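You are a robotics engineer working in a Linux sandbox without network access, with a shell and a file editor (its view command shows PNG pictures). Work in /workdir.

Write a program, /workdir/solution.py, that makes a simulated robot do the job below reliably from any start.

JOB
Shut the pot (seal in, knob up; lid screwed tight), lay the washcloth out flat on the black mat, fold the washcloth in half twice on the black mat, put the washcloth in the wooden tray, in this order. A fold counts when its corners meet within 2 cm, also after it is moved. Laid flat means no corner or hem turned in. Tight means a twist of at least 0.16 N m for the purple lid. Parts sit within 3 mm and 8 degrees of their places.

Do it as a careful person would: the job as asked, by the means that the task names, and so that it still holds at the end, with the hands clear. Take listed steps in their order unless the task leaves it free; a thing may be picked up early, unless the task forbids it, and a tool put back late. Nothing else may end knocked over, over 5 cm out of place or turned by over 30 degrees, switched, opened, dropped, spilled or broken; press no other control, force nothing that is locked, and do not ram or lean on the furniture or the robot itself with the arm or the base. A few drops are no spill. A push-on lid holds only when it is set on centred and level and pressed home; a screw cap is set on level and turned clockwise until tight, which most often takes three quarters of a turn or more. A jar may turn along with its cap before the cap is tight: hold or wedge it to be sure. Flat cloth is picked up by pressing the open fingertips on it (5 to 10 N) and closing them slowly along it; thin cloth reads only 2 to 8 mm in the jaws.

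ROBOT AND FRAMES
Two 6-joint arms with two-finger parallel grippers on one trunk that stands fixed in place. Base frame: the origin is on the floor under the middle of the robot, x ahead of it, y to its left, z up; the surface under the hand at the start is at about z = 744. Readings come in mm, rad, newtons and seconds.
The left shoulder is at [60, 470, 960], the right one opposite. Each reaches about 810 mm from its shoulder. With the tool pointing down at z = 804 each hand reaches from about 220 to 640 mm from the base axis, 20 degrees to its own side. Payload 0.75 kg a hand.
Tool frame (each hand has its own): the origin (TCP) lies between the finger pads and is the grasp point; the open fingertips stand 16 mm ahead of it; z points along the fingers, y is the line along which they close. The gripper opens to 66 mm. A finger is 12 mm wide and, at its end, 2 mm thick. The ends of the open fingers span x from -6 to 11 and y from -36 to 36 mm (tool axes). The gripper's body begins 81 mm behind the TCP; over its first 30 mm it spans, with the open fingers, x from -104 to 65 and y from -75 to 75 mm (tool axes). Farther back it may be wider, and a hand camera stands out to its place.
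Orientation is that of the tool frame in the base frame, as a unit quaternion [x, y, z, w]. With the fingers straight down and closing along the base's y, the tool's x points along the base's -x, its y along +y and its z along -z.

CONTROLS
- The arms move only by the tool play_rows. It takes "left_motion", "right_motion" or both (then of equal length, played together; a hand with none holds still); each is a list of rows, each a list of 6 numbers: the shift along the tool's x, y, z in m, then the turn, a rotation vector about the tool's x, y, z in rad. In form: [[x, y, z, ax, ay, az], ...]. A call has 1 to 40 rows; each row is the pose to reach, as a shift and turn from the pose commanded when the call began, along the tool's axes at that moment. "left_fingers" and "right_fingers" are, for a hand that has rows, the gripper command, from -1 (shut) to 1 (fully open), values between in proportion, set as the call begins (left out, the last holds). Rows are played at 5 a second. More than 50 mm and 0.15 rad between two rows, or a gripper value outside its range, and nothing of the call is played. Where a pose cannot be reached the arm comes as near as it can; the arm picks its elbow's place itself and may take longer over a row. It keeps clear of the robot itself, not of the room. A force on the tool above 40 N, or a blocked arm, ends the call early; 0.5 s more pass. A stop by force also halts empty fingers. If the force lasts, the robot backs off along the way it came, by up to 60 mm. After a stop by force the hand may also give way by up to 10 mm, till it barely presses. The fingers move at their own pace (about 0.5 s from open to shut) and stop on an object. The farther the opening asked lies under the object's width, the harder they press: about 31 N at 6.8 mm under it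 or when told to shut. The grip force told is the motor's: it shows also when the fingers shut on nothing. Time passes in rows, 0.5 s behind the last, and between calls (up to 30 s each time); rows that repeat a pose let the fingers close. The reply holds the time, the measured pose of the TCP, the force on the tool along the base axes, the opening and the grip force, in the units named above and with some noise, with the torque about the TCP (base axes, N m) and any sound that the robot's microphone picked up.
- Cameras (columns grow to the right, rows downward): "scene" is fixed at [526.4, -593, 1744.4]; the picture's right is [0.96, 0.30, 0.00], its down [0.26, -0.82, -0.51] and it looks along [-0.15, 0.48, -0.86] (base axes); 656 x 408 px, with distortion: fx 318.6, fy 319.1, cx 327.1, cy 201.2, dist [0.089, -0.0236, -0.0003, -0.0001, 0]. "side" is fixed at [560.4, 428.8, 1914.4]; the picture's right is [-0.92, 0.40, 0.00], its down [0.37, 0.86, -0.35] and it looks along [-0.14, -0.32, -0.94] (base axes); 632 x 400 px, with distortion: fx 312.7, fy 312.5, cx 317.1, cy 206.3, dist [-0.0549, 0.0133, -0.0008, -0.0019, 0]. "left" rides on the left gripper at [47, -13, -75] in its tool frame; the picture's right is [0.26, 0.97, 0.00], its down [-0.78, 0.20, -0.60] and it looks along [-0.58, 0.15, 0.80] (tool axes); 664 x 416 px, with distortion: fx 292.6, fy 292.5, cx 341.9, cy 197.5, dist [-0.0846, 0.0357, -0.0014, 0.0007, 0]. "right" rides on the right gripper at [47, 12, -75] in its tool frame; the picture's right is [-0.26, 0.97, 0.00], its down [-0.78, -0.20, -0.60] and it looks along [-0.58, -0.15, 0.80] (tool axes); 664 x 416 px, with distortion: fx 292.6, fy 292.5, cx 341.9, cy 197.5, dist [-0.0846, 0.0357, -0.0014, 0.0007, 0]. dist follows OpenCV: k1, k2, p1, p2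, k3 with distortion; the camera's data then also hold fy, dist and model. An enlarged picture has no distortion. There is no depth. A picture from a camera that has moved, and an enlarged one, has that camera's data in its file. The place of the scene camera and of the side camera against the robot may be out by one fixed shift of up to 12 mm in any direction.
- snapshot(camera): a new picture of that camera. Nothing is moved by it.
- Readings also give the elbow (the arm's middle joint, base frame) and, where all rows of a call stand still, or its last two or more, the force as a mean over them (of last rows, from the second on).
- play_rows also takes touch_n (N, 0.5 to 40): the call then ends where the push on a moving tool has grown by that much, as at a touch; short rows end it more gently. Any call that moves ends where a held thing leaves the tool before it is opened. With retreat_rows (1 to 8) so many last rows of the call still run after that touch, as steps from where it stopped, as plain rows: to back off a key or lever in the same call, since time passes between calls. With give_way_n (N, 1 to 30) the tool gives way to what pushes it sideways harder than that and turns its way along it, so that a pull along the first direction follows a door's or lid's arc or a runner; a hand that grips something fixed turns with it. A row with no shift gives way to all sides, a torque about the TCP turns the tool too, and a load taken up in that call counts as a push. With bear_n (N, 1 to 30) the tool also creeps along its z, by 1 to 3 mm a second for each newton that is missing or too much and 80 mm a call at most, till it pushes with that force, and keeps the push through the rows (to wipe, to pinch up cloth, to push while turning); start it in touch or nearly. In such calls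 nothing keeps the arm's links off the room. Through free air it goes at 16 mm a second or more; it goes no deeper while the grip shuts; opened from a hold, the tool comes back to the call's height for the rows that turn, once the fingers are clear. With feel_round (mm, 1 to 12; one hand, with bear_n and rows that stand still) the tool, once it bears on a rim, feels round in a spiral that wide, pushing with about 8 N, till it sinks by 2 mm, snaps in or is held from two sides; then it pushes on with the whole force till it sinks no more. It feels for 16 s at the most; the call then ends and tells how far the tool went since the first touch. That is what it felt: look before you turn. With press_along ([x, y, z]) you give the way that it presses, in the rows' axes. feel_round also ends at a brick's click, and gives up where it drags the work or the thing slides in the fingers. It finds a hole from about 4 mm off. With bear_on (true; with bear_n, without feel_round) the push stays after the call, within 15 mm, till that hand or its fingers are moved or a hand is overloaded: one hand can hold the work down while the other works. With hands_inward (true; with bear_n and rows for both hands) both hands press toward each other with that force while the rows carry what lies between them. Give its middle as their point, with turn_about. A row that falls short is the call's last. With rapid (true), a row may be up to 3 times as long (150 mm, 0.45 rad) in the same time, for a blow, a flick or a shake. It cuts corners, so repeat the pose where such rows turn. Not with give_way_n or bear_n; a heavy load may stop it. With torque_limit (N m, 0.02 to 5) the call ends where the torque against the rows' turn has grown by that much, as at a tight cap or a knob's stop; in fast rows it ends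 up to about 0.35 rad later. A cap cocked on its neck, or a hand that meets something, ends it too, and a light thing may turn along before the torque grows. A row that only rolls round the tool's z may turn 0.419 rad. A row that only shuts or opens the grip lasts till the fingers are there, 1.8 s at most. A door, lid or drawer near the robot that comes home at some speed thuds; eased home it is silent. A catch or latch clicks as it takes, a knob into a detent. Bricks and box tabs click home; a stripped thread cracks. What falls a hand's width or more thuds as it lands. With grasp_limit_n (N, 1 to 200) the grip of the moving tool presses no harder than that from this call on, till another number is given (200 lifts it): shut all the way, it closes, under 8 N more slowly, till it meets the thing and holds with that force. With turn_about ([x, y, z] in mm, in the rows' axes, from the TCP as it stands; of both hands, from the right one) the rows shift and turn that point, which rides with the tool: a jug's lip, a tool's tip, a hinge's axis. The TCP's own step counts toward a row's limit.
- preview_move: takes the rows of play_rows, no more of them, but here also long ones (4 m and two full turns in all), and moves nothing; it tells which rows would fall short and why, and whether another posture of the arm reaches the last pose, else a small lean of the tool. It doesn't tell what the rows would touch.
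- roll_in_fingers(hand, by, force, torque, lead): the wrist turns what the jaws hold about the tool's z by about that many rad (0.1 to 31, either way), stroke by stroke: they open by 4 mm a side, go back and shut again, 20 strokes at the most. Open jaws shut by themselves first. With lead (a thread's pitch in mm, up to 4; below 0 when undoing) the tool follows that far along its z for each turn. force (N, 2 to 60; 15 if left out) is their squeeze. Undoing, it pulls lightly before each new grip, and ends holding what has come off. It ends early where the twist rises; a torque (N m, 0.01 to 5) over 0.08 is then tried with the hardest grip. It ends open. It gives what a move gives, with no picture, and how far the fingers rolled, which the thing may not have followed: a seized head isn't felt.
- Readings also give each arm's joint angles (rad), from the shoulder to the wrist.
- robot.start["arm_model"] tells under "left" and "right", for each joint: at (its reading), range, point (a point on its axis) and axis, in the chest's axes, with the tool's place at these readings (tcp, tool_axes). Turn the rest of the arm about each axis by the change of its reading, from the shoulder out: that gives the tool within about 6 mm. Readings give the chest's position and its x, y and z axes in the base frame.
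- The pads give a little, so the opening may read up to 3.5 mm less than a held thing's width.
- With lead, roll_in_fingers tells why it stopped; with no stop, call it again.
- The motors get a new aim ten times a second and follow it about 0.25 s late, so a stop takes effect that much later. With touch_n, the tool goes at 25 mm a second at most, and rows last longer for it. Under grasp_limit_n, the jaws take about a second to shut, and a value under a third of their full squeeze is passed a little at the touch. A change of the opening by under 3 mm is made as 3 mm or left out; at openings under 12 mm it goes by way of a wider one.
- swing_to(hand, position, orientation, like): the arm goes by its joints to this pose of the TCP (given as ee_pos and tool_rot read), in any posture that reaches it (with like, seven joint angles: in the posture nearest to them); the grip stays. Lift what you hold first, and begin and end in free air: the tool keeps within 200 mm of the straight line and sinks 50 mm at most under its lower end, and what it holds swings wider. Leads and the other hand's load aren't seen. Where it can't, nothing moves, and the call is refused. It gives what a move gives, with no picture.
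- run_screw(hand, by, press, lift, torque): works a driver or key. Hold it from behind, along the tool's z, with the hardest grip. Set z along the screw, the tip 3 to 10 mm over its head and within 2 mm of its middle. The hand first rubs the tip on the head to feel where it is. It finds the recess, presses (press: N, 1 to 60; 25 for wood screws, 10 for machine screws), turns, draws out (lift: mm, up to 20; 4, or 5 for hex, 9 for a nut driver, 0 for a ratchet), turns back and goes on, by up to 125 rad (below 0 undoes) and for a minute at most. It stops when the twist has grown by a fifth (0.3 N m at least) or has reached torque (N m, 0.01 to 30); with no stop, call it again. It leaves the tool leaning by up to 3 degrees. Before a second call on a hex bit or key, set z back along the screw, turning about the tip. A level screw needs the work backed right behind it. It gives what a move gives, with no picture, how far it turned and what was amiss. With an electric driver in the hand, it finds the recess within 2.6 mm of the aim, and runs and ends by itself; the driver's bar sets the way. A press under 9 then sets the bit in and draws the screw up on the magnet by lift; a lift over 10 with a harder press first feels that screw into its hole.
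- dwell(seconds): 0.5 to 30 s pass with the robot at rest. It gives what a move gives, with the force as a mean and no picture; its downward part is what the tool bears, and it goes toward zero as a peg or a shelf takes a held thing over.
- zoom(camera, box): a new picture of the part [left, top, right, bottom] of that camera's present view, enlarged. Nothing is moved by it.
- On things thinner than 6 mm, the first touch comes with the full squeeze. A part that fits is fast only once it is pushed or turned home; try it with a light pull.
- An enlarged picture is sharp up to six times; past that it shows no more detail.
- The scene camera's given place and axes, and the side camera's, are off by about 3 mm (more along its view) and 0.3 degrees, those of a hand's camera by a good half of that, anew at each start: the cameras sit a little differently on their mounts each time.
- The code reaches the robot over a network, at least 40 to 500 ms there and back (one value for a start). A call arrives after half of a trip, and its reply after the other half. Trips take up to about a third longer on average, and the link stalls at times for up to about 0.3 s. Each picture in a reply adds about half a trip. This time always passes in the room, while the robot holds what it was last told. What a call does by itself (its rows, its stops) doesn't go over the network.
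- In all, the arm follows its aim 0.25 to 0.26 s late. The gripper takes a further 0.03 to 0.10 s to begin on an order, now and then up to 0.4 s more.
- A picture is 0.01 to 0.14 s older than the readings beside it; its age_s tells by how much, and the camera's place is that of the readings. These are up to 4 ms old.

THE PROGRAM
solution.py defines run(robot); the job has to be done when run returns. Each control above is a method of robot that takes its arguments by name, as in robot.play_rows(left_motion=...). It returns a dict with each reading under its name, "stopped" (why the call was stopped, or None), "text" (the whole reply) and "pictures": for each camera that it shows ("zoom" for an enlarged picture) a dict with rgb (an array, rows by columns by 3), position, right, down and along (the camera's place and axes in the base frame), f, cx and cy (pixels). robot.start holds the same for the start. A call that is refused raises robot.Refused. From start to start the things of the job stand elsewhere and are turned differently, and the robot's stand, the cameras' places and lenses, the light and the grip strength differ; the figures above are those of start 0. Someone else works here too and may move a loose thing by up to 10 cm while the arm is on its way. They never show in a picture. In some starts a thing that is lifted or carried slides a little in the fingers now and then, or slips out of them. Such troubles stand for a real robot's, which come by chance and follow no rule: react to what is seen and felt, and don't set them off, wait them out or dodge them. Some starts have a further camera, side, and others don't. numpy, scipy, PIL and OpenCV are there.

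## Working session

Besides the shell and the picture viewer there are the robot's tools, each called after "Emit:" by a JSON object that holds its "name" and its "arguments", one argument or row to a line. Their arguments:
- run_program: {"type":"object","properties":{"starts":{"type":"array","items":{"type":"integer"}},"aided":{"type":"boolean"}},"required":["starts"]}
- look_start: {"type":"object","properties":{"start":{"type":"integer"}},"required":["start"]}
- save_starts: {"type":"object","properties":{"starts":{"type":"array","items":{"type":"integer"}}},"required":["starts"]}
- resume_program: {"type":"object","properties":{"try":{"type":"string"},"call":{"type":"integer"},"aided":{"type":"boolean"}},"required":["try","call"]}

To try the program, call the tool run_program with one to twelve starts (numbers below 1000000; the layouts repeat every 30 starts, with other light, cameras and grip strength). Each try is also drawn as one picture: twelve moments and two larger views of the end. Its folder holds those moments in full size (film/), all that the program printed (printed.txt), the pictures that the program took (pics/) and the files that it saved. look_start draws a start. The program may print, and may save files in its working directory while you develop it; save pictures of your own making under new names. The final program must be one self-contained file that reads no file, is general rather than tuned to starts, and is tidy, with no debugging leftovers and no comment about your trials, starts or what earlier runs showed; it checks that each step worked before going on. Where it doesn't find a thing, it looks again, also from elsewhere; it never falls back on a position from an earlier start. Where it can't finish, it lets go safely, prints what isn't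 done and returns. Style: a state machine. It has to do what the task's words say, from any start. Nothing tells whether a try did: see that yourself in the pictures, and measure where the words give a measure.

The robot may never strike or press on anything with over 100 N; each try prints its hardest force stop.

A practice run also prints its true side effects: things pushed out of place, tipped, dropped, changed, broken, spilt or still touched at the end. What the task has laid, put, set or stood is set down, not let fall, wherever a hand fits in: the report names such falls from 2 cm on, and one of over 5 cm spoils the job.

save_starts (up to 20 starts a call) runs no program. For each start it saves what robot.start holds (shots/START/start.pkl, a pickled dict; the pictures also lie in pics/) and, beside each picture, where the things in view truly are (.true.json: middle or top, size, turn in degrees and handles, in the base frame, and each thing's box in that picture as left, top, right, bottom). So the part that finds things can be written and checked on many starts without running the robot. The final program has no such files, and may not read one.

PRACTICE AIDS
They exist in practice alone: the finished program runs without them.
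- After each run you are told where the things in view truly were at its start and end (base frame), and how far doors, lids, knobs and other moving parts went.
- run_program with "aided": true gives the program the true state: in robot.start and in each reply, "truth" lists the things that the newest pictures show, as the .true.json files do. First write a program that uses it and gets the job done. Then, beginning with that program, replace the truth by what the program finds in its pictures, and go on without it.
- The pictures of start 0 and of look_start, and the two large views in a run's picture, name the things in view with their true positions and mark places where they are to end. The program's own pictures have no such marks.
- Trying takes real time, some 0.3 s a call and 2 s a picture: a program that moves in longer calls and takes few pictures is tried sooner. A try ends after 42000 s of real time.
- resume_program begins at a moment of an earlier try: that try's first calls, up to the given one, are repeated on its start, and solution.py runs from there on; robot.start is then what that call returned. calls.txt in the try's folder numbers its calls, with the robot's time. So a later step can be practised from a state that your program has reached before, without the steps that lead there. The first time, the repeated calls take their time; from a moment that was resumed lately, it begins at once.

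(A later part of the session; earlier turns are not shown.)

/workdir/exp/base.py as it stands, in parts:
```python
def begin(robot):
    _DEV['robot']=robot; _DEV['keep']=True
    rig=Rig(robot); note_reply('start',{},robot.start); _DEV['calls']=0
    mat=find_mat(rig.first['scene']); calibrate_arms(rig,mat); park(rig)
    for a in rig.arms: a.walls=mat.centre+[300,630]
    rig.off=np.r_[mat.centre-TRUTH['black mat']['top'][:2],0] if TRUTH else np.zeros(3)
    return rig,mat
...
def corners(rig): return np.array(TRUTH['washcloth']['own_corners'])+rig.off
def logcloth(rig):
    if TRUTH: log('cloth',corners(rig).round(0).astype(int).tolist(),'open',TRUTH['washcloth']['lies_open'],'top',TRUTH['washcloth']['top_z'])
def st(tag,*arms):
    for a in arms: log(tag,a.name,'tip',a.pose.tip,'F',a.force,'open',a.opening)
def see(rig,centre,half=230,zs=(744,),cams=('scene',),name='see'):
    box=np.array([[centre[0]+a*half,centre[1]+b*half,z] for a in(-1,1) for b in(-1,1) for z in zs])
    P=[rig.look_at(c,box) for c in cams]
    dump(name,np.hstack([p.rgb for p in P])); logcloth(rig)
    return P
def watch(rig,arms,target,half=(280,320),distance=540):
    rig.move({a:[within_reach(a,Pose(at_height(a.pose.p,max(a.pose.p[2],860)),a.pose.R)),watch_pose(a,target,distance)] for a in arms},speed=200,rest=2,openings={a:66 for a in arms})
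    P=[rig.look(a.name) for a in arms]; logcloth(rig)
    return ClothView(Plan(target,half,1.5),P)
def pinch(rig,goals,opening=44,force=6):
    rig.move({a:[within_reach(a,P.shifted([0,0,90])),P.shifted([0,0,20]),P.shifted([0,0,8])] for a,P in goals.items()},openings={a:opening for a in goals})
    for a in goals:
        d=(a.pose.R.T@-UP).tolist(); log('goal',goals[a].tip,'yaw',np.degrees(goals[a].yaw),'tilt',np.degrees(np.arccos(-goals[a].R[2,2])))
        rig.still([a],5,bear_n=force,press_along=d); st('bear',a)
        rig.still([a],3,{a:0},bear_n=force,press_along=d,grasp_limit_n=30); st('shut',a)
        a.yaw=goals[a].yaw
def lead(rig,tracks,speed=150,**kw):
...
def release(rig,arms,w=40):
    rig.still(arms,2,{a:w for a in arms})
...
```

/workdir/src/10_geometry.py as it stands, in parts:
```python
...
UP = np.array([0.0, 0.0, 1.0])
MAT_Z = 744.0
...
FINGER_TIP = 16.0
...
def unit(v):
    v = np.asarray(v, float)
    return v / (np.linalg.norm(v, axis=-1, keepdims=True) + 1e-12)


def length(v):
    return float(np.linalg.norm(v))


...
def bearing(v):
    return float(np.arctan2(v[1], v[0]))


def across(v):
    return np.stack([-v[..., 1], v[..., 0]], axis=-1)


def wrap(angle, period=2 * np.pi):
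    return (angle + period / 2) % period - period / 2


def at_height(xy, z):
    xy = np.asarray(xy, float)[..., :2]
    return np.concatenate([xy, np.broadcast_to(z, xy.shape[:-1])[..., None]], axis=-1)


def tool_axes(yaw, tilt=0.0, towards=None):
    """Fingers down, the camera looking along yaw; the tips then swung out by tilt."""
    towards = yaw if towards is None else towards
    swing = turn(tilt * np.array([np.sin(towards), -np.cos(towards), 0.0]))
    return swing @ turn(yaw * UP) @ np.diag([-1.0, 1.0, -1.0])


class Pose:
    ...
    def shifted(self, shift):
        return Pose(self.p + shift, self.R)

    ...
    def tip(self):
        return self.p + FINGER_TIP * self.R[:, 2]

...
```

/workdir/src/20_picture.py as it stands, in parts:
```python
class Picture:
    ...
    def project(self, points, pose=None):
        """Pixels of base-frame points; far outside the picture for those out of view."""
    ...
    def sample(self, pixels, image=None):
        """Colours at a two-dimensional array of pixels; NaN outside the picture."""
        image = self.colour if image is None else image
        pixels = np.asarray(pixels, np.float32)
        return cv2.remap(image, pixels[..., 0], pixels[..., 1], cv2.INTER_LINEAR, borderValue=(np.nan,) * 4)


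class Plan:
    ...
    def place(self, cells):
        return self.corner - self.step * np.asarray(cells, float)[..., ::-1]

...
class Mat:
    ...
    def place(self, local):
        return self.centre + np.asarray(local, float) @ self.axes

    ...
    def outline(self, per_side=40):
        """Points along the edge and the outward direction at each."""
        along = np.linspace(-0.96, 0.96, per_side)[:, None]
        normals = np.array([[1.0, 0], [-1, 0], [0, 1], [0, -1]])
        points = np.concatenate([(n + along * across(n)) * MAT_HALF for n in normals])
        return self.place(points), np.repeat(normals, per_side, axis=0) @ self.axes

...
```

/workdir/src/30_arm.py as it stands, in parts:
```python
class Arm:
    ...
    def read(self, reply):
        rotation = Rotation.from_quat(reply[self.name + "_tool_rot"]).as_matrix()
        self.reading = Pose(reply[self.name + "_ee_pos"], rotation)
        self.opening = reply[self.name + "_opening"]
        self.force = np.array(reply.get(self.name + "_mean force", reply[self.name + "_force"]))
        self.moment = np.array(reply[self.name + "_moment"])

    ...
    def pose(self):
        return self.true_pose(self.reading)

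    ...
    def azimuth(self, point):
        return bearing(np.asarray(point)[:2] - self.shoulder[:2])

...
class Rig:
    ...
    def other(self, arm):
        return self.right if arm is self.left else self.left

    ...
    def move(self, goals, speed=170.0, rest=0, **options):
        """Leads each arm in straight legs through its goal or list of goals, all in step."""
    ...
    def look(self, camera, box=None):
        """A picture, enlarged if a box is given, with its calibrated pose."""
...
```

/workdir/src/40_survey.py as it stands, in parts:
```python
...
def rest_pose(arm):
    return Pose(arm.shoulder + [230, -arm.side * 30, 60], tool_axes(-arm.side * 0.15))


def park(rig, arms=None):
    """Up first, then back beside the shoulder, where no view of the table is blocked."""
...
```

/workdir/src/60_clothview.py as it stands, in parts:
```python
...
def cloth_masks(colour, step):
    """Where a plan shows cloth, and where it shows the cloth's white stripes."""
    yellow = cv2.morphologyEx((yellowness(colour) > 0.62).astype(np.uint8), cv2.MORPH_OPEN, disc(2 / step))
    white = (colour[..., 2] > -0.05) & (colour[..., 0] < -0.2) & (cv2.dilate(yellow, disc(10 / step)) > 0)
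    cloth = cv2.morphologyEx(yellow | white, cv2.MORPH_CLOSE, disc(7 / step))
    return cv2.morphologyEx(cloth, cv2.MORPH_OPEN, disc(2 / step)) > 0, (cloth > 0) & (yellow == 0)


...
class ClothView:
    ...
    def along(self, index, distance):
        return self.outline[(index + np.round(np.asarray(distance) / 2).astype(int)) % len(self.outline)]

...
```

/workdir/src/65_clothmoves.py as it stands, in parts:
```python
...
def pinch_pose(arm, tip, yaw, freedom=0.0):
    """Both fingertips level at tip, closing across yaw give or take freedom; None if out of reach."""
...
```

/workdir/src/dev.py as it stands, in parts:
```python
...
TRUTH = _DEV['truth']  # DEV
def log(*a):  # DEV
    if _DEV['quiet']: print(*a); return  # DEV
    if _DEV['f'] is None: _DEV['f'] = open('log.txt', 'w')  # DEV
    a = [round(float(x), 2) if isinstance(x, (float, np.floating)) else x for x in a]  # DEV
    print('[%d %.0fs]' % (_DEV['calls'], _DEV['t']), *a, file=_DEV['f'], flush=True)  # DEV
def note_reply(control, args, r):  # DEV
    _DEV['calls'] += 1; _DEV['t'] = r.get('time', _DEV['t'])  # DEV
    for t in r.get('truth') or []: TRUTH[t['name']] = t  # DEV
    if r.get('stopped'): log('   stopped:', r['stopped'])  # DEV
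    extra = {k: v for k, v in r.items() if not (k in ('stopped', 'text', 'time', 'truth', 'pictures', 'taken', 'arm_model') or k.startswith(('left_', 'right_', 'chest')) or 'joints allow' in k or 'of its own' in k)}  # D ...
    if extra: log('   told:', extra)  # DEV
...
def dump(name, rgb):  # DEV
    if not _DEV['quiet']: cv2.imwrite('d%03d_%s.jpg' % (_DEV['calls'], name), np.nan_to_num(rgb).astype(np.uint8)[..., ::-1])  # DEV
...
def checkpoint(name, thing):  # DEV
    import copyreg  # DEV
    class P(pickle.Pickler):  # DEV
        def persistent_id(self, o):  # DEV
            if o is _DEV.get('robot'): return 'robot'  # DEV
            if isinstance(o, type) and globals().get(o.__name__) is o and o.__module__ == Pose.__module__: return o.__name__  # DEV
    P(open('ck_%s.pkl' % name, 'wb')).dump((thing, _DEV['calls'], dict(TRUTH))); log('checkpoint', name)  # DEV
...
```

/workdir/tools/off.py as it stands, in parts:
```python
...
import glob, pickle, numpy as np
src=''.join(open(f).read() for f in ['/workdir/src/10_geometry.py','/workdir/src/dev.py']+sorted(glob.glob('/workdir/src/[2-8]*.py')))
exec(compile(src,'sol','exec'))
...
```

```bash
cd /workdir; for s in 0 14; do echo == $s; grep -v -e calibrate -e ' bear ' runs/009_start$s/log.txt | cut -c1-220; done; for s in 3 5 9; do echo == $s; tail -12 runs/009_start$s/log.txt | cut -c1-200; done; cat tools/mont.py
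```

```text
== 0
[21 27s] cloth [[556, 471, 741], [592, 386, 741], [488, 543, 741], [524, 623, 746]] open 0.3 top 796.0
[21 27s] view area 0.30 [([542, 610], 152, 0.0, [42, 30]), ([508, 623], 88, 0.1, [42, 30]), ([432, 536], 110, 0.0, [138, 96]), ([554, 384], 124, 0.0, [72, 30]), ([626, 389], 85, 0.5, [156, 72])]
[22 29s] hem 130
[23 33s] goal [601.5 488.7 745. ] yaw -70.51 tilt 0.0
[25 36s] shut left tip [603.2 483.5 746.5] F [-1.4 -0.8  9.9] open 2.0
[27 51s] trailed left tip [397.2 227.  762.4] F [-0.4 -1.1  1.8] open 1.6
[29 54s] cloth [[314, 167, 779], [444, -28, 745], [323, -38, 745], [375, 149, 745]] open 0.45 top 779.0
[29 54s] view area 0.45 [([263, 105], 137, 0.0, [36, 96]), ([289, -46], 89, 1.0, [78, 132]), ([446, -39], 83, 0.8, [54, 30]), ([479, 12], 121, 0.0, [216, 48])]
[29 54s] tail [288.9 -45.7] 293.43 0.95
[30 58s] goal [301.6 -30.3 745. ] yaw 50.49 tilt 0.0
[32 62s] shut right tip [300.  -27.8 750.2] F [-0.6 -2.1  9.5] open 2.3
[32 62s] W 268.36
[34 66s] cloth [[363, 182, 937], [321, -61, 802], [326, -147, 1005], [299, 116, 899]] open 0.18 top 1036.0
[38 76s] cloth [[549, 102, 755], [403, -64, 750], [548, -148, 745], [427, 102, 745]] open 0.43 top 782.0
[38 76s] view area 0.44 [([427, 104], 103, 0.0, [30, 114]), ([402, 48], 129, 0.0, [144, 36]), ([412, -97], 114, 0.0, [114, 30])]
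[42 81s] cloth [[549, 102, 755], [403, -64, 750], [548, -151, 745], [427, 102, 745]] open 0.45 top 782.0
[42 81s] view area 0.44 [([559, 150], 92, -0.1, [48, 72]), ([430, 105], 110, 0.0, [30, 132]), ([401, 45], 134, 0.0, [120, 30]), ([412, -92], 117, 0.0, [120, 144]), ([543, -151], 121, 0.0, [36, 48]), ([585, -141], 94, 0.5
[43 85s] hem 130
[44 89s] goal [560.  -37.5 745. ] yaw -61.65 tilt 43.54
[46 93s] shut left tip [559.7 -43.6 755.1] F [0.2 0.1 9.6] open 2.0
[48 105s] trailed left tip [398.4 228.1 765.1] F [ 1.6 -0.6  2.6] open 2.0
[50 108s] cloth [[382, 65, 751], [333, 52, 751], [419, 137, 745], [317, 180, 750]] open 0.26 top 792.0
[50 108s] view area 0.26 [([294, 259], 88, -0.4, [156, 48]), ([329, 49], 103, 0.0, [30, 84]), ([383, 70], 112, 0.0, [66, 30]), ([455, 164], 104, 1.0, [54, 48])]
[50 108s] tail [328.8  49.4] 191.76 0.0
[51 113s] goal [331.6  69.2 745. ] yaw 81.69 tilt 9.17
[53 121s] shut right tip [326.9  74.1 746.6] F [-5.  -7.5  8.1] open 5.5
[53 121s] W 166.72
[55 124s] cloth [[308, 54, 789], [325, -100, 1035], [353, 31, 939], [279, 110, 882]] open 0.19 top 1050.0
[59 134s] cloth [[367, 42, 774], [551, -83, 768], [501, 25, 745], [400, 103, 745]] open 0.32 top 798.0
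[59 134s] view area 0.31 [([553, 97], 117, 0.0, [162, 90]), ([396, 147], 95, 0.0, [42, 168]), ([370, 30], 110, 0.0, [72, 54])]
[63 140s] cloth [[367, 42, 774], [552, -77, 751], [501, 25, 745], [400, 103, 745]] open 0.33 top 797.0
[63 140s] view area 0.31 [([552, 99], 117, 0.0, [162, 174]), ([393, 148], 87, 0.0, [54, 168]), ([391, 99], 157, 0.0, [30, 48]), ([369, 31], 100, 0.8, [72, 66]), ([559, -79], 74, 0.2, [54, 72])]
[64 143s] hem 72
[65 147s] goal [417.2 -12.8 745. ] yaw -54.32 tilt 6.88
[67 155s] shut left tip [424.7  -7.4 748.6] F [1.  0.3 7.8] open 3.1
[69 167s] trailed left tip [398.7 228.4 763.7] F [ 1.6 -1.4  2.9] open 3.1
[71 170s] cloth [[340, 210, 782], [413, 91, 750], [420, 9, 745], [333, 112, 745]] open 0.26 top 804.0
[71 170s] view area 0.25 [([312, 225], 122, 0.0, [102, 36]), ([292, 103], 59, 0.0, [36, 36]), ([340, 92], 136, 0.0, [30, 30]), ([416, -2], 78, 0.0, [36, 30]), ([440, 52], 152, 0.0, [144, 30])]
[71 170s] tail [415.9  -1.7] 230.7 0.0
[72 174s] goal [407.6  16.5 745. ] yaw 108.78 tilt 11.46
[74 178s] shut right tip [410.5  16.7 746.9] F [ 1.2 -0.6  9.2] open 2.3
[74 178s] W 208.99
[76 182s] cloth [[240, 117, 1023], [350, 57, 866], [311, -105, 1026], [335, 81, 824]] open 0.18 top 1045.0
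[80 192s] cloth [[473, 123, 780], [454, 51, 745], [557, -107, 761], [394, 78, 745]] open 0.41 top 783.0
[80 192s] view area 0.41 [([376, 80], 141, 0.0, [66, 30]), ([595, 84], 79, -0.0, [36, 36])]
[81 194s] real seconds 722.61
== 14
[21 23s] cloth [[569, 422, 741], [608, 336, 741], [474, 458, 741], [487, 549, 742]] open 0.26 top 810.0
[21 23s] view area 0.27 [([542, 558], 104, 0.6, [42, 186]), ([480, 545], 85, 0.0, [42, 42]), ([445, 462], 93, 0.5, [60, 66]), ([539, 352], 164, 0.0, [42, 30]), ([620, 325], 108, 0.0, [30, 30]), ([639, 342], 96, 0.0, [42,
[22 24s] hem 130
[23 27s] goal [592.1 465.2 745. ] yaw -57.23 tilt 0.0
[25 30s] shut left tip [593.1 461.1 743.1] F [-0.8 -0.6 10.5] open 1.8
[27 44s] trailed left tip [416.7 220.4 764.5] F [1.4 0.  2. ] open 1.8
[29 47s] cloth [[473, 102, 763], [369, 83, 745], [336, 107, 745], [380, 144, 746]] open 0.22 top 801.0
[29 47s] view area 0.21 [([343, 194], 140, 0.0, [30, 30]), ([326, 116], 92, 0.0, [30, 96]), ([363, 87], 104, 0.0, [30, 30]), ([500, 139], 115, 0.0, [78, 90])]
[29 47s] tail [362.8  86.9] 143.97 0.0
[30 51s] goal [373.8 103.6 745. ] yaw 56.49 tilt 22.92
[32 54s] shut right tip [381.2 108.2 750.6] F [ 0.5 -0.3  8.7] open 3.0
[32 54s] W 113.72
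[33 56s]    told: {'right hand out of reach, approached as far as the arm can': 'row 6 (row 6: the arm would meet the other arm; short by 21.0 mm and 0.035 rad)'}
[34 56s] cloth [[449, 118, 746], [356, 3, 874], [334, 75, 771], [374, 148, 745]] open 0.2 top 897.0
[37 62s]    stopped: stopped in row 3 (left hand): the force on the tool passed its limit at 40 N (the readings are from after the stop) (hand on the other arm); the commanded pose is now the measured one
[37 62s]    told: {'stops so far': '1, the hardest at 40 N', 'stopped in row 3 (left hand)': 'the force on the tool passed its limit at 40 N (the readings are from after the stop) (hand on the other arm); the commanded p
[38 62s] cloth [[458, 84, 745], [560, -62, 745], [431, 11, 751], [459, 100, 768]] open 0.25 top 790.0
[38 62s] view area 0.20 [([668, 4], 143, 0.0, [102, 30]), ([642, -84], 15, 0.0, [30, 42]), ([676, -36], 59, 0.0, [30, 30])]
[39 63s]    told: {'stops so far': '1, the hardest at 40 N'}
[40 67s]    told: {'stops so far': '1, the hardest at 40 N'}
[42 67s] cloth [[458, 84, 745], [538, -67, 745], [431, 11, 751], [459, 100, 768]] open 0.25 top 790.0
[42 67s] view area 0.25 [([602, 40], 139, 0.0, [120, 54]), ([543, 138], 109, 0.0, [78, 120]), ([431, 13], 99, 1.0, [66, 66]), ([539, -67], 91, 0.0, [72, 30]), ([600, -38], 113, 0.0, [30, 72])]
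[43 70s]    told: {'stops so far': '1, the hardest at 40 N'}
[43 70s] hem 66
[44 73s]    told: {'stops so far': '1, the hardest at 40 N'}
[44 73s] goal [484.3 -16.6 745. ] yaw -32.48 tilt 20.63
[45 75s]    told: {'stops so far': '1, the hardest at 40 N'}
[46 76s]    told: {'stops so far': '1, the hardest at 40 N'}
[46 76s] shut left tip [495.5 -15.5 750.5] F [-5.4  8.3  7.3] open 2.1
[47 83s]    told: {'stops so far': '1, the hardest at 40 N'}
[48 88s]    told: {'stops so far': '1, the hardest at 40 N'}
[48 88s] trailed left tip [415.3 219.5 763.9] F [ 0.6 -0.4  2.1] open 2.1
[49 91s]    told: {'stops so far': '1, the hardest at 40 N'}
[50 91s] cloth [[397, -54, 745], [375, 55, 745], [367, 202, 782], [386, -6, 746]] open 0.28 top 788.0
[50 91s] view area 0.26 [([353, 47], 144, 0.0, [30, 126]), ([364, 7], 161, 0.0, [30, 30]), ([394, -61], 64, 0.0, [36, 30]), ([473, -48], 79, 0.0, [90, 30])]
[50 91s] tail [393.9 -61.3] 281.62 0.0
[51 94s]    told: {'stops so far': '1, the hardest at 40 N'}
[51 94s] goal [404.9 -44.6 745. ] yaw 56.4 tilt 0.0
[52 96s]    told: {'stops so far': '1, the hardest at 40 N'}
[53 97s]    told: {'stops so far': '1, the hardest at 40 N'}
[53 97s] shut right tip [397.9 -41.1 745.1] F [-4.5 -3.7  6.6] open 1.8
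[53 97s] W 257.85
[54 101s]    told: {'stops so far': '1, the hardest at 40 N'}
[55 101s] cloth [[326, -138, 1032], [296, 18, 885], [291, 101, 1032], [335, -1, 815]] open 0.23 top 1043.0
[56 105s]    told: {'stops so far': '1, the hardest at 40 N'}
[57 106s]    told: {'stops so far': '1, the hardest at 40 N'}
[58 110s]    told: {'stops so far': '1, the hardest at 40 N'}
[59 110s] cloth [[569, -135, 766], [439, 20, 757], [548, 199, 770], [400, 0, 745]] open 0.47 top 785.0
[59 110s] view area 0.46 []
[60 112s]    told: {'stops so far': '1, the hardest at 40 N'}
[61 115s]    told: {'stops so far': '1, the hardest at 40 N'}
[63 115s] cloth [[556, -157, 745], [439, 20, 758], [546, 198, 771], [400, 0, 745]] open 0.48 top 778.0
[63 115s] view area 0.47 [([592, 163], 14, 0.0, [42, 30]), ([573, 200], 104, 0.5, [36, 42]), ([549, -162], 39, 0.0, [30, 30]), ([600, -129], 73, 0.0, [48, 36])]
[64 118s]    told: {'stops so far': '1, the hardest at 40 N'}
[64 118s] hem 42
[64 118s] Traceback (most recent call last):
  File "solution.py", line 853, in run
    try: main(robot)
         ~~~~^^^^^^^
  File "solution.py", line 878, in main
    pinch(rig,{L:P},opening=40)
    ~~~~~^^^^^^^^^^^^^^^^^^^^^^
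  File "solution.py", line 835, in pinch
    rig.move({a:[within_reach(a,P.shifted([0,0,90])),P.shifted([0,0,20]),P.shifted([0,0,8])] for a,P in goals.items()},openings={a:opening for a in goals})
                                ^^^^^^^^^
AttributeError: 'NoneType' object has no attribute 'shifted'

[64 118s] real seconds 482.79
== 3
[27 45s] trailed left tip [508.6 187.6 763.8] F [ 1.3 -0.6  1.7] open 0.0
[29 47s] cloth [[626, 361, 745], [672, 294, 741], [542, 423, 745], [615, 535, 743]] open 0.33 top 796.0
[29 47s] Traceback (most recent call last):
  File "solution.py", line 853, in run
    try: main(robot)
         ~~~~^^^^^^^
  File "solution.py", line 881, in main
    A=max(v.corners,key=lambda c:length(c.place-head[:2])); W=length(A.place-head[:2]); log('tail',A.place,W,A.score)
          ^^^^^^^^^
AttributeError: 'ClothView' object has no attribute 'corners'

[29 47s] real seconds 62.98
== 5
  File "solution.py", line 853, in run
    try: main(robot)
         ~~~~^^^^^^^
  File "solution.py", line 878, in main
    pinch(rig,{L:P},opening=40)
    ~~~~~^^^^^^^^^^^^^^^^^^^^^^
  File "solution.py", line 835, in pinch
    rig.move({a:[within_reach(a,P.shifted([0,0,90])),P.shifted([0,0,20]),P.shifted([0,0,8])] for a,P in goals.items()},openings={a:opening for a in goals})
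                                ^^^^^^^^^
AttributeError: 'NoneType' object has no attribute 'shifted'

[43 88s] real seconds 342.2
== 9
  File "solution.py", line 853, in run
    try: main(robot)
         ~~~~^^^^^^^
  File "solution.py", line 878, in main
    pinch(rig,{L:P},opening=40)
    ~~~~~^^^^^^^^^^^^^^^^^^^^^^
  File "solution.py", line 835, in pinch
    rig.move({a:[within_reach(a,P.shifted([0,0,90])),P.shifted([0,0,20]),P.shifted([0,0,8])] for a,P in goals.items()},openings={a:opening for a in goals})
                                ^^^^^^^^^
AttributeError: 'NoneType' object has no attribute 'shifted'

[43 91s] real seconds 362.85
import sys
from PIL import Image, ImageDraw
def mont(files,out,cols=3,scale=1.0,labels=None):
    ims=[Image.open(f).convert('RGB') if isinstance(f,str) else f for f in files]
    w=int(max(i.width for i in ims)*scale);h=int(max(i.height for i in ims)*scale)
    rows=(len(ims)+cols-1)//cols
    M=Image.new('RGB',(w*cols,h*rows))
    for k,i in enumerate(ims):
        i=i.resize((int(i.width*scale),int(i.height*scale)),Image.LANCZOS)
        d=ImageDraw.Draw(i); t=labels[k] if labels else (files[k][-34:] if isinstance(files[k],str) else str(k))
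        d.rectangle((0,0,6*len(t)+4,12),fill=(0,0,0)); d.text((2,0),t,fill=(255,255,0))
        M.paste(i,((k%cols)*w,(k//cols)*h))
    M.save(out)
if __name__=='__main__':
    mont(sys.argv[4:],sys.argv[1],int(sys.argv[2]),float(sys.argv[3]))
```

```bash
cd /workdir && cat > tools/flow.py <<'E'
import sys
from PIL import Image, ImageDraw
# flow layout: out scale files
def flow(files,out,scale=1.0,W=1500):
    ims=[Image.open(f).convert('RGB') for f in files]
    ims=[i.resize((int(i.width*scale*(0.6 if i.width==664 else 1)),int(i.height*scale*(0.6 if i.width==664 else 1))),Image.LANCZOS) for i in ims]
    x=y=h=0;pos=[]
    for i in ims:
        if x+i.width>W and x: x=0;y+=h+3;h=0
        pos.append((x,y));x+=i.width+3;h=max(h,i.height)
    M=Image.new('RGB',(max(p[0]+i.width for p,i in zip(pos,ims)),y+h))
    for f,i,p in zip(files,ims,pos):
        t=f.split('start')[-1].replace('.jpg','').replace('_view',''); d=ImageDraw.Draw(i); d.rectangle((0,0,6*len(t)+4,11),fill=(0,0,0)); d.text((2,0),t,fill=(255,255,0)); M.paste(i,p)
    M.save(out)
flow(sys.argv[2:],'/workdir/viz/a.png',float(sys.argv[1]))
E
python3 tools/flow.py 0.9 runs/009_start0/d*.jpg runs/009_start14/d0[25]*.jpg runs/009_start{3,5,9}/d0[23]*.jpg
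```

```text
(no output)
```

View /workdir/viz/a.png

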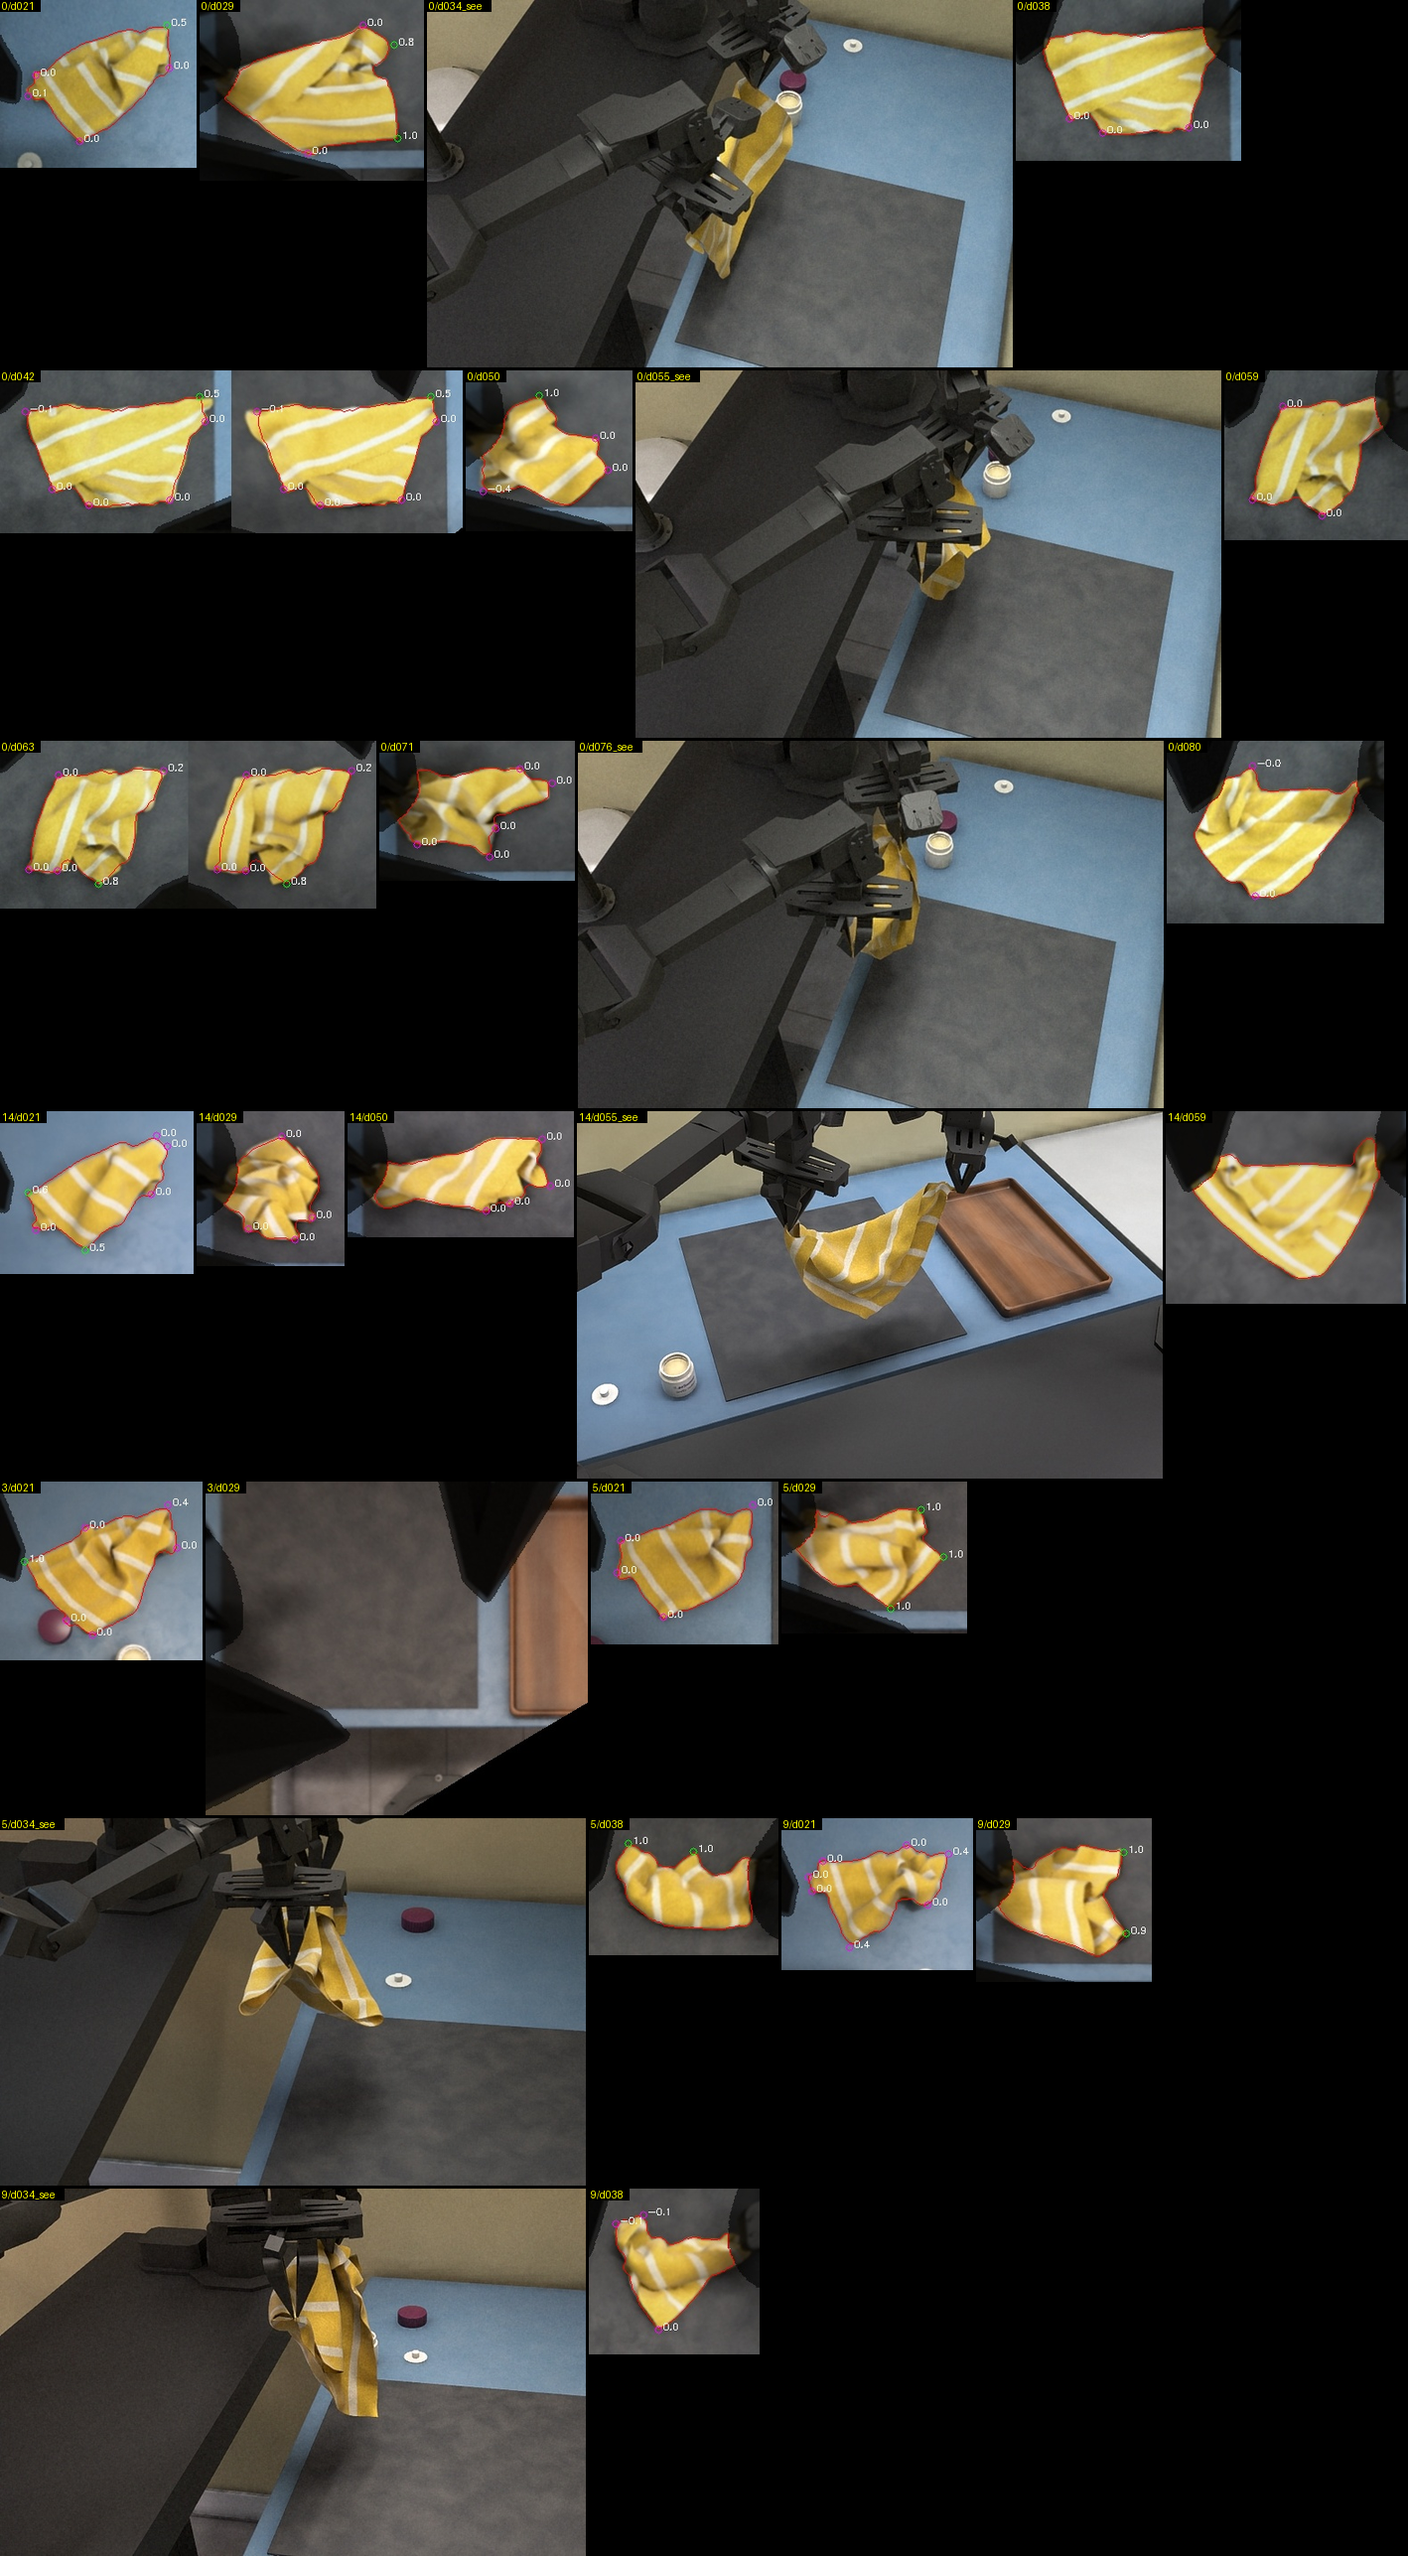

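```bash
cd /workdir && cat >> src/65_clothmoves.py <<'E'
def aim_pose(arm, eye, target):
    """The camera stands at eye and sees target between the open fingers."""
    sight = unit([0, 0, FINGER_TIP] - arm.mount.p)
    side = unit(np.cross(sight, np.cross([0, 1, 0], sight)))
    line = unit(target - eye)
    axes = tool_axes(bearing(line), np.arccos(-line[2])) @ np.array([np.cross(side, sight), side, sight])
    return Pose(eye - axes @ arm.mount.p, axes)


def hanging_length(picture, tip):
    """How far the cloth hangs down from tip; 0 if it does not."""
    step = 2.0
    sideways = at_height(across(unit((tip - picture.pose.p)[:2])), 0.0)
    drops, offsets = np.arange(0, tip[2] - MAT_Z, step), np.arange(-200, 201, step)
    pixels = picture.project(tip - drops[:, None, None] * UP + offsets[:, None] * sideways)
    cloth = cloth_masks(picture.sample(pixels), step)[0]
    labels = cv2.connectedComponents(cloth.astype(np.uint8))[1]
    below = labels[(drops > 20) & (drops < 120)][:, np.abs(offsets) < 50]
    dump('hang', picture.sample(pixels, picture.rgb.astype(np.float32)) * (0.6 + 0.4 * cloth[..., None]))  # DEV
    if (below > 0).mean() < 0.15:
        return 0.0
    return float(drops[(labels == np.bincount(below[below > 0]).argmax()).any(axis=1)].max())


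E
python3 - <<'E'
p='/workdir/src/dev.py'; s=open(p).read()
s=s.replace("'taken', 'arm_model')","'taken', 'arm_model', 'stops so far')"); open(p,'w').write(s)
E
cat > exp/c4.py <<'E'
def hang(rig,mat,a,over):
    b=rig.other(a); H=at_height(mat.place([-110,a.side*40]),MAT_Z+450)
    t=a.pose.tip; y=a.azimuth(H)
    lead(rig,{a:[(t+[0,0,60],a.yaw),(at_height(over,MAT_Z+400),a.yaw),(H,y)]},speed=180)
    eye=b.shoulder+[230,b.side*-40,-10]
    rig.move({b:aim_pose(b,eye,a.pose.tip-[0,0,260])},speed=200,rest=2,openings={b:66})
    h=hanging_length(rig.look(b.name),a.pose.tip); logcloth(rig); log('HANG',h,'true',a.pose.tip[2]-corners(rig)[:,2].min(),'held at',np.sort(np.linalg.norm(corners(rig)-a.pose.tip,axis=1)))
    return h
def trail(rig,mat,a,h,drag=170):
    b=rig.other(a); rig.move({b:rest_pose(b).shifted([-40,b.side*60,0])},speed=200)
    S=mat.place([-180,-a.side*170]); d=unit(mat.place([100,a.side*330])-S); y=a.azimuth(at_height(mat.place([-100,0]),0))
    lead(rig,{a:[(at_height(S,MAT_Z+h+25),y)]},speed=180,rest=3)
    S=a.pose.tip[:2]
    lead(rig,{a:[(at_height(S+d*130,MAT_Z+h-45),y),(at_height(S+d*(drag+h-70),MAT_Z+90),y),(at_height(S+d*(drag+h-30),MAT_Z+20),y)]},speed=150,rest=1); st('trailed',a)
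def tail(v,head):
    A=max(v.corners,key=lambda c:length(c.place-head[:2])); W=length(A.place-head[:2]); log('tail',A.place,W,A.score,'err',np.linalg.norm(corners(RIG)[:,:2]-A.place,axis=1).min()); return A,W
def main(robot):
    global RIG
    rig,mat=begin(robot); L,R=rig.arms; RIG=rig
    c=np.array(TRUTH['washcloth']['centre'])+rig.off
    yc=np.clip(0,mat.centre[1]-45,mat.centre[1]+45)
    v=watch(rig,[L],c[:2])
    for i in np.argsort(-np.linalg.norm(v.outline-v.middle,axis=1))[::3]:
        p=v.outline[i]; d=unit(v.middle-p); P=pinch_pose(L,at_height(p+20*d,746),bearing(d),1.0)
        if P is not None: break
    onhem=False
    for attempt in range(4):
        pinch(rig,{L:P},opening=36)
        h=hang(rig,mat,L,v.middle)
        if h==0: return
        trail(rig,mat,L,h); head=L.pose.tip
        if onhem and 325<h<395: break
        release(rig,[L]); v=watch(rig,[L,R],(head[:2]+mat.place([-150,-100]))/2); park(rig,[R]); A,W=tail(v,head)
        w=(1,-1)[int(np.argmax(A.hems))]; d=min(max(A.hems)-8,80); onhem=h>260 and d>45
        if onhem:
            t=unit(v.along(A.index,w*d)-v.along(A.index,w*(d-25))); P=pinch_pose(L,at_height(v.along(A.index,w*d)+w*10*across(t),745),bearing(t),1.5)
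        else: P=pinch_pose(L,at_height(A.place+20*A.inward,745),bearing(A.inward),1.5)
    else: return
    v=watch(rig,[R],mat.place([-90,-30])); A,W=tail(v,head)
    pinch(rig,{R:pinch_pose(R,at_height(A.place+20*A.inward,745),bearing(A.inward),.8)},opening=34)
    W=max(length(L.pose.tip-R.pose.tip)-5,h-35); log('W',W)
    def both(x,z,W): return {a:np.array([mat.centre[0]+x,yc+a.side*W/2,MAT_Z+z]) for a in rig.arms}
    def spun():
        d=wrap(np.pi/2-bearing(L.pose.tip-R.pose.tip)); return {a:a.yaw+d for a in rig.arms}
    Y=spun(); T=[both(-230,255,W),both(-110,185,W),both(70,70,W),both(110,20,W)]
    lead(rig,{a:[(a.pose.tip+[0,0,180],a.yaw),(T[0][a],Y[a])] for a in rig.arms},rest=4); see(rig,mat.place([-230,0]),200,(760,1050))
    lead(rig,{a:[(t[a],Y[a]) for t in T[1:]] for a in rig.arms},rest=1)
    release(rig,[L]); v=watch(rig,[L],mat.place([-60,0]))
    D=min(v.corners,key=lambda k:k.place[0]); log('D',D.place,D.score,length(D.place-R.pose.tip[:2]),'err',np.linalg.norm(corners(RIG)[:,:2]-D.place,axis=1).min())
    if abs(length(D.place-R.pose.tip[:2])-280)>45: return
    pinch(rig,{L:pinch_pose(L,at_height(D.place+20*D.inward,745),bearing(D.inward),.8)},opening=34)
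    W=268; Y=spun(); log('yaws',np.degrees(list(Y.values())))
    T=[both(-50,200,W),both(170,310,W),both(90,240,W),both(-130,55,W),both(-180,8,W)]
    lead(rig,{a:[(T[0][a],Y[a]),(T[1][a],Y[a])] for a in rig.arms},rest=4); see(rig,mat.place([100,0]),200,(760,1050))
    lead(rig,{a:[(t[a],Y[a]) for t in T[2:]] for a in rig.arms},rest=1)
    release(rig,rig.arms); v=watch(rig,[L,R],mat.place([-50,0]))
    checkpoint('flat',(rig,mat))
E
./mk exp/base.py exp/c4.py
```

```text
(no output)
```

Emit:
{"name": "run_program", "arguments": {
  "starts": [0,5,8,9,14,23],
  "aided": true
}}

```text
start 0: the program ran to its end; ended at 228 s after 93 calls; force stops 0; side effects: none; picture: runs/010_start0/film.png
truly, at the start (base frame, mm): body butter pot middle [329.0, 371.0, 766.0], turned -95.0 degrees; white seal middle [410.0, 619.0, 746.0], turned 43.0 degrees; purple lid middle [315.0, 464.0, 750.0], turned -130.0 degrees; washcloth middle [557.0, 480.0, 757.0], its own corners [[566.0, 472.0, 741.0], [602.0, 387.0, 741.0], [498.0, 544.0, 741.0], [534.0, 624.0, 746.0]], 30% lying open; black mat top [490.0, 50.0, 744.0], turned -90.0 degrees; cloth tray top [495.0, -363.0, 746.0], turned -90.0 degrees
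truly, at the end (base frame, mm): body butter pot middle [329.0, 371.0, 766.0], turned -95.0 degrees; white seal middle [410.0, 619.0, 746.0], turned 43.0 degrees; purple lid middle [315.0, 464.0, 750.0], turned -130.0 degrees; washcloth middle [486.0, -43.0, 754.0], its own corners [[577.0, 91.0, 746.0], [527.0, -77.0, 753.0], [291.0, -122.0, 757.0], [500.0, -139.0, 746.0]], 39% lying open; black mat top [490.0, 50.0, 744.0], turned -90.0 degrees; cloth tray top [495.0, -363.0, 746.0], turned -90.0 degrees

start 5: the program ran to its end; ended at 124 s after 55 calls; force stops 1, the hardest at 45 N; side effects: none; picture: runs/010_start5/film.png
truly, at the start (base frame, mm): body butter pot middle [383.0, 323.0, 766.0], turned -111.0 degrees; white seal middle [490.0, 378.0, 746.0], turned 61.0 degrees; purple lid middle [498.0, 569.0, 750.0], turned 11.0 degrees; washcloth middle [660.0, 394.0, 758.0], its own corners [[692.0, 398.0, 742.0], [716.0, 312.0, 741.0], [614.0, 452.0, 741.0], [624.0, 522.0, 741.0]], 30% lying open; black mat top [590.0, 50.0, 744.0], turned -90.0 degrees; cloth tray top [661.0, -351.0, 746.0], turned -107.0 degrees
truly, at the end (base frame, mm): body butter pot middle [383.0, 323.0, 766.0], turned -111.0 degrees; white seal middle [490.0, 378.0, 746.0], turned 61.0 degrees; purple lid middle [498.0, 569.0, 750.0], turned 11.0 degrees; washcloth middle [552.0, 158.0, 753.0], its own corners [[554.0, 48.0, 753.0], [450.0, 21.0, 759.0], [599.0, 82.0, 759.0], [670.0, 229.0, 745.0]], 41% lying open; black mat top [590.0, 50.0, 744.0], turned -90.0 degrees; cloth tray top [661.0, -351.0, 746.0], turned -107.0 degrees; wooden tray middle [661.0, -351.0, 754.0], turned -107.0 degrees

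start 8: the program ran to its end; ended at 158 s after 69 calls; force stops 0; side effects: none; picture: runs/010_start8/film.png
truly, at the start (base frame, mm): body butter pot middle [383.0, 267.0, 766.0], turned -100.0 degrees; white seal middle [280.0, 385.0, 746.0], turned -117.0 degrees; purple lid middle [347.0, 530.0, 750.0], turned -71.0 degrees; washcloth middle [474.0, 392.0, 758.0], its own corners [[512.0, 395.0, 743.0], [551.0, 297.0, 748.0], [422.0, 443.0, 741.0], [424.0, 530.0, 748.0]], 29% lying open; black mat top [440.0, 0.0, 744.0], turned -90.0 degrees; cloth tray top [482.0, -371.0, 746.0], turned -93.0 degrees
truly, at the end (base frame, mm): body butter pot middle [383.0, 267.0, 766.0], turned -100.0 degrees; white seal middle [280.0, 385.0, 746.0], turned -117.0 degrees; purple lid middle [347.0, 530.0, 750.0], turned -71.0 degrees; washcloth middle [398.0, 126.0, 752.0], its own corners [[391.0, 46.0, 754.0], [507.0, 271.0, 772.0], [350.0, 107.0, 747.0], [312.0, -42.0, 749.0]], 45% lying open; black mat top [440.0, 0.0, 744.0], turned -90.0 degrees; cloth tray top [482.0, -371.0, 746.0], turned -93.0 degrees; wooden tray middle [482.0, -371.0, 754.0], turned -93.0 degrees

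start 9: the program ran to its end; ended at 154 s after 65 calls; force stops 0; side effects: none; picture: runs/010_start9/film.png
truly, at the start (base frame, mm): body butter pot middle [306.0, 319.0, 766.0], turned -93.0 degrees; white seal middle [394.0, 351.0, 746.0], turned 6.0 degrees; purple lid middle [368.0, 487.0, 750.0], turned 169.0 degrees; washcloth middle [550.0, 413.0, 762.0], its own corners [[563.0, 410.0, 741.0], [593.0, 322.0, 746.0], [496.0, 465.0, 741.0], [568.0, 547.0, 744.0]], 24% lying open; black mat top [490.0, 50.0, 744.0], turned -90.0 degrees; cloth tray top [534.0, -301.0, 746.0], turned -90.0 degrees
truly, at the end (base frame, mm): body butter pot middle [306.0, 319.0, 766.0], turned -93.0 degrees; white seal middle [394.0, 351.0, 746.0], turned 6.0 degrees; purple lid middle [368.0, 487.0, 750.0], turned 169.0 degrees; washcloth middle [451.0, 10.0, 746.0], its own corners [[591.0, -137.0, 754.0], [316.0, -130.0, 745.0], [305.0, 154.0, 758.0], [595.0, 159.0, 750.0]], 97% lying open; black mat top [490.0, 50.0, 744.0], turned -90.0 degrees; cloth tray top [534.0, -301.0, 746.0], turned -90.0 degrees

start 14: the program ran to its end; ended at 77 s after 41 calls; force stops 0; side effects: none; picture: runs/010_start14/film.png
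truly, at the start (base frame, mm): body butter pot middle [339.0, 327.0, 766.0], turned -68.0 degrees; white seal middle [357.0, 444.0, 746.0], turned 83.0 degrees; purple lid middle [335.0, 545.0, 750.0], turned -18.0 degrees; washcloth middle [546.0, 432.0, 762.0], its own corners [[562.0, 430.0, 741.0], [601.0, 344.0, 741.0], [467.0, 466.0, 741.0], [480.0, 557.0, 742.0]], 26% lying open; black mat top [490.0, 50.0, 744.0], turned -90.0 degrees; cloth tray top [463.0, -355.0, 746.0], turned -90.0 degrees; wooden tray middle [463.0, -355.0, 754.0], turned -90.0 degrees
truly, at the end (base frame, mm): body butter pot middle [339.0, 327.0, 766.0], turned -68.0 degrees; white seal middle [357.0, 444.0, 746.0], turned 83.0 degrees; purple lid middle [335.0, 545.0, 750.0], turned -18.0 degrees; washcloth middle [431.0, 167.0, 751.0], its own corners [[395.0, 53.0, 757.0], [547.0, 290.0, 742.0], [404.0, 148.0, 759.0], [347.0, 7.0, 745.0]], 44% lying open; black mat top [490.0, 50.0, 744.0], turned -90.0 degrees; cloth tray top [463.0, -355.0, 746.0], turned -90.0 degrees; wooden tray middle [463.0, -355.0, 754.0], turned -90.0 degrees

start 23: the program ran to its end; ended at 149 s after 65 calls; force stops 0; side effects: none; picture: runs/010_start23/film.png
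truly, at the start (base frame, mm): body butter pot middle [316.0, 413.0, 766.0], turned -118.0 degrees; white seal middle [238.0, 442.0, 746.0], turned -86.0 degrees; purple lid middle [277.0, 526.0, 750.0], turned -117.0 degrees; washcloth middle [508.0, 464.0, 760.0], its own corners [[530.0, 458.0, 741.0], [565.0, 387.0, 741.0], [420.0, 462.0, 742.0], [456.0, 606.0, 743.0]], 32% lying open; black mat top [440.0, 100.0, 744.0], turned -90.0 degrees; cloth tray top [457.0, -309.0, 746.0], turned -98.0 degrees; wooden tray middle [457.0, -309.0, 754.0], turned -98.0 degrees
truly, at the end (base frame, mm): body butter pot middle [316.0, 413.0, 766.0], turned -118.0 degrees; white seal middle [238.0, 442.0, 746.0], turned -86.0 degrees; purple lid middle [277.0, 526.0, 750.0], turned -117.0 degrees; washcloth middle [400.0, 56.0, 747.0], its own corners [[536.0, -87.0, 745.0], [257.0, -89.0, 748.0], [256.0, 194.0, 754.0], [544.0, 206.0, 748.0]], 93% lying open; black mat top [440.0, 100.0, 744.0], turned -90.0 degrees; cloth tray top [457.0, -309.0, 746.0], turned -98.0 degrees
```

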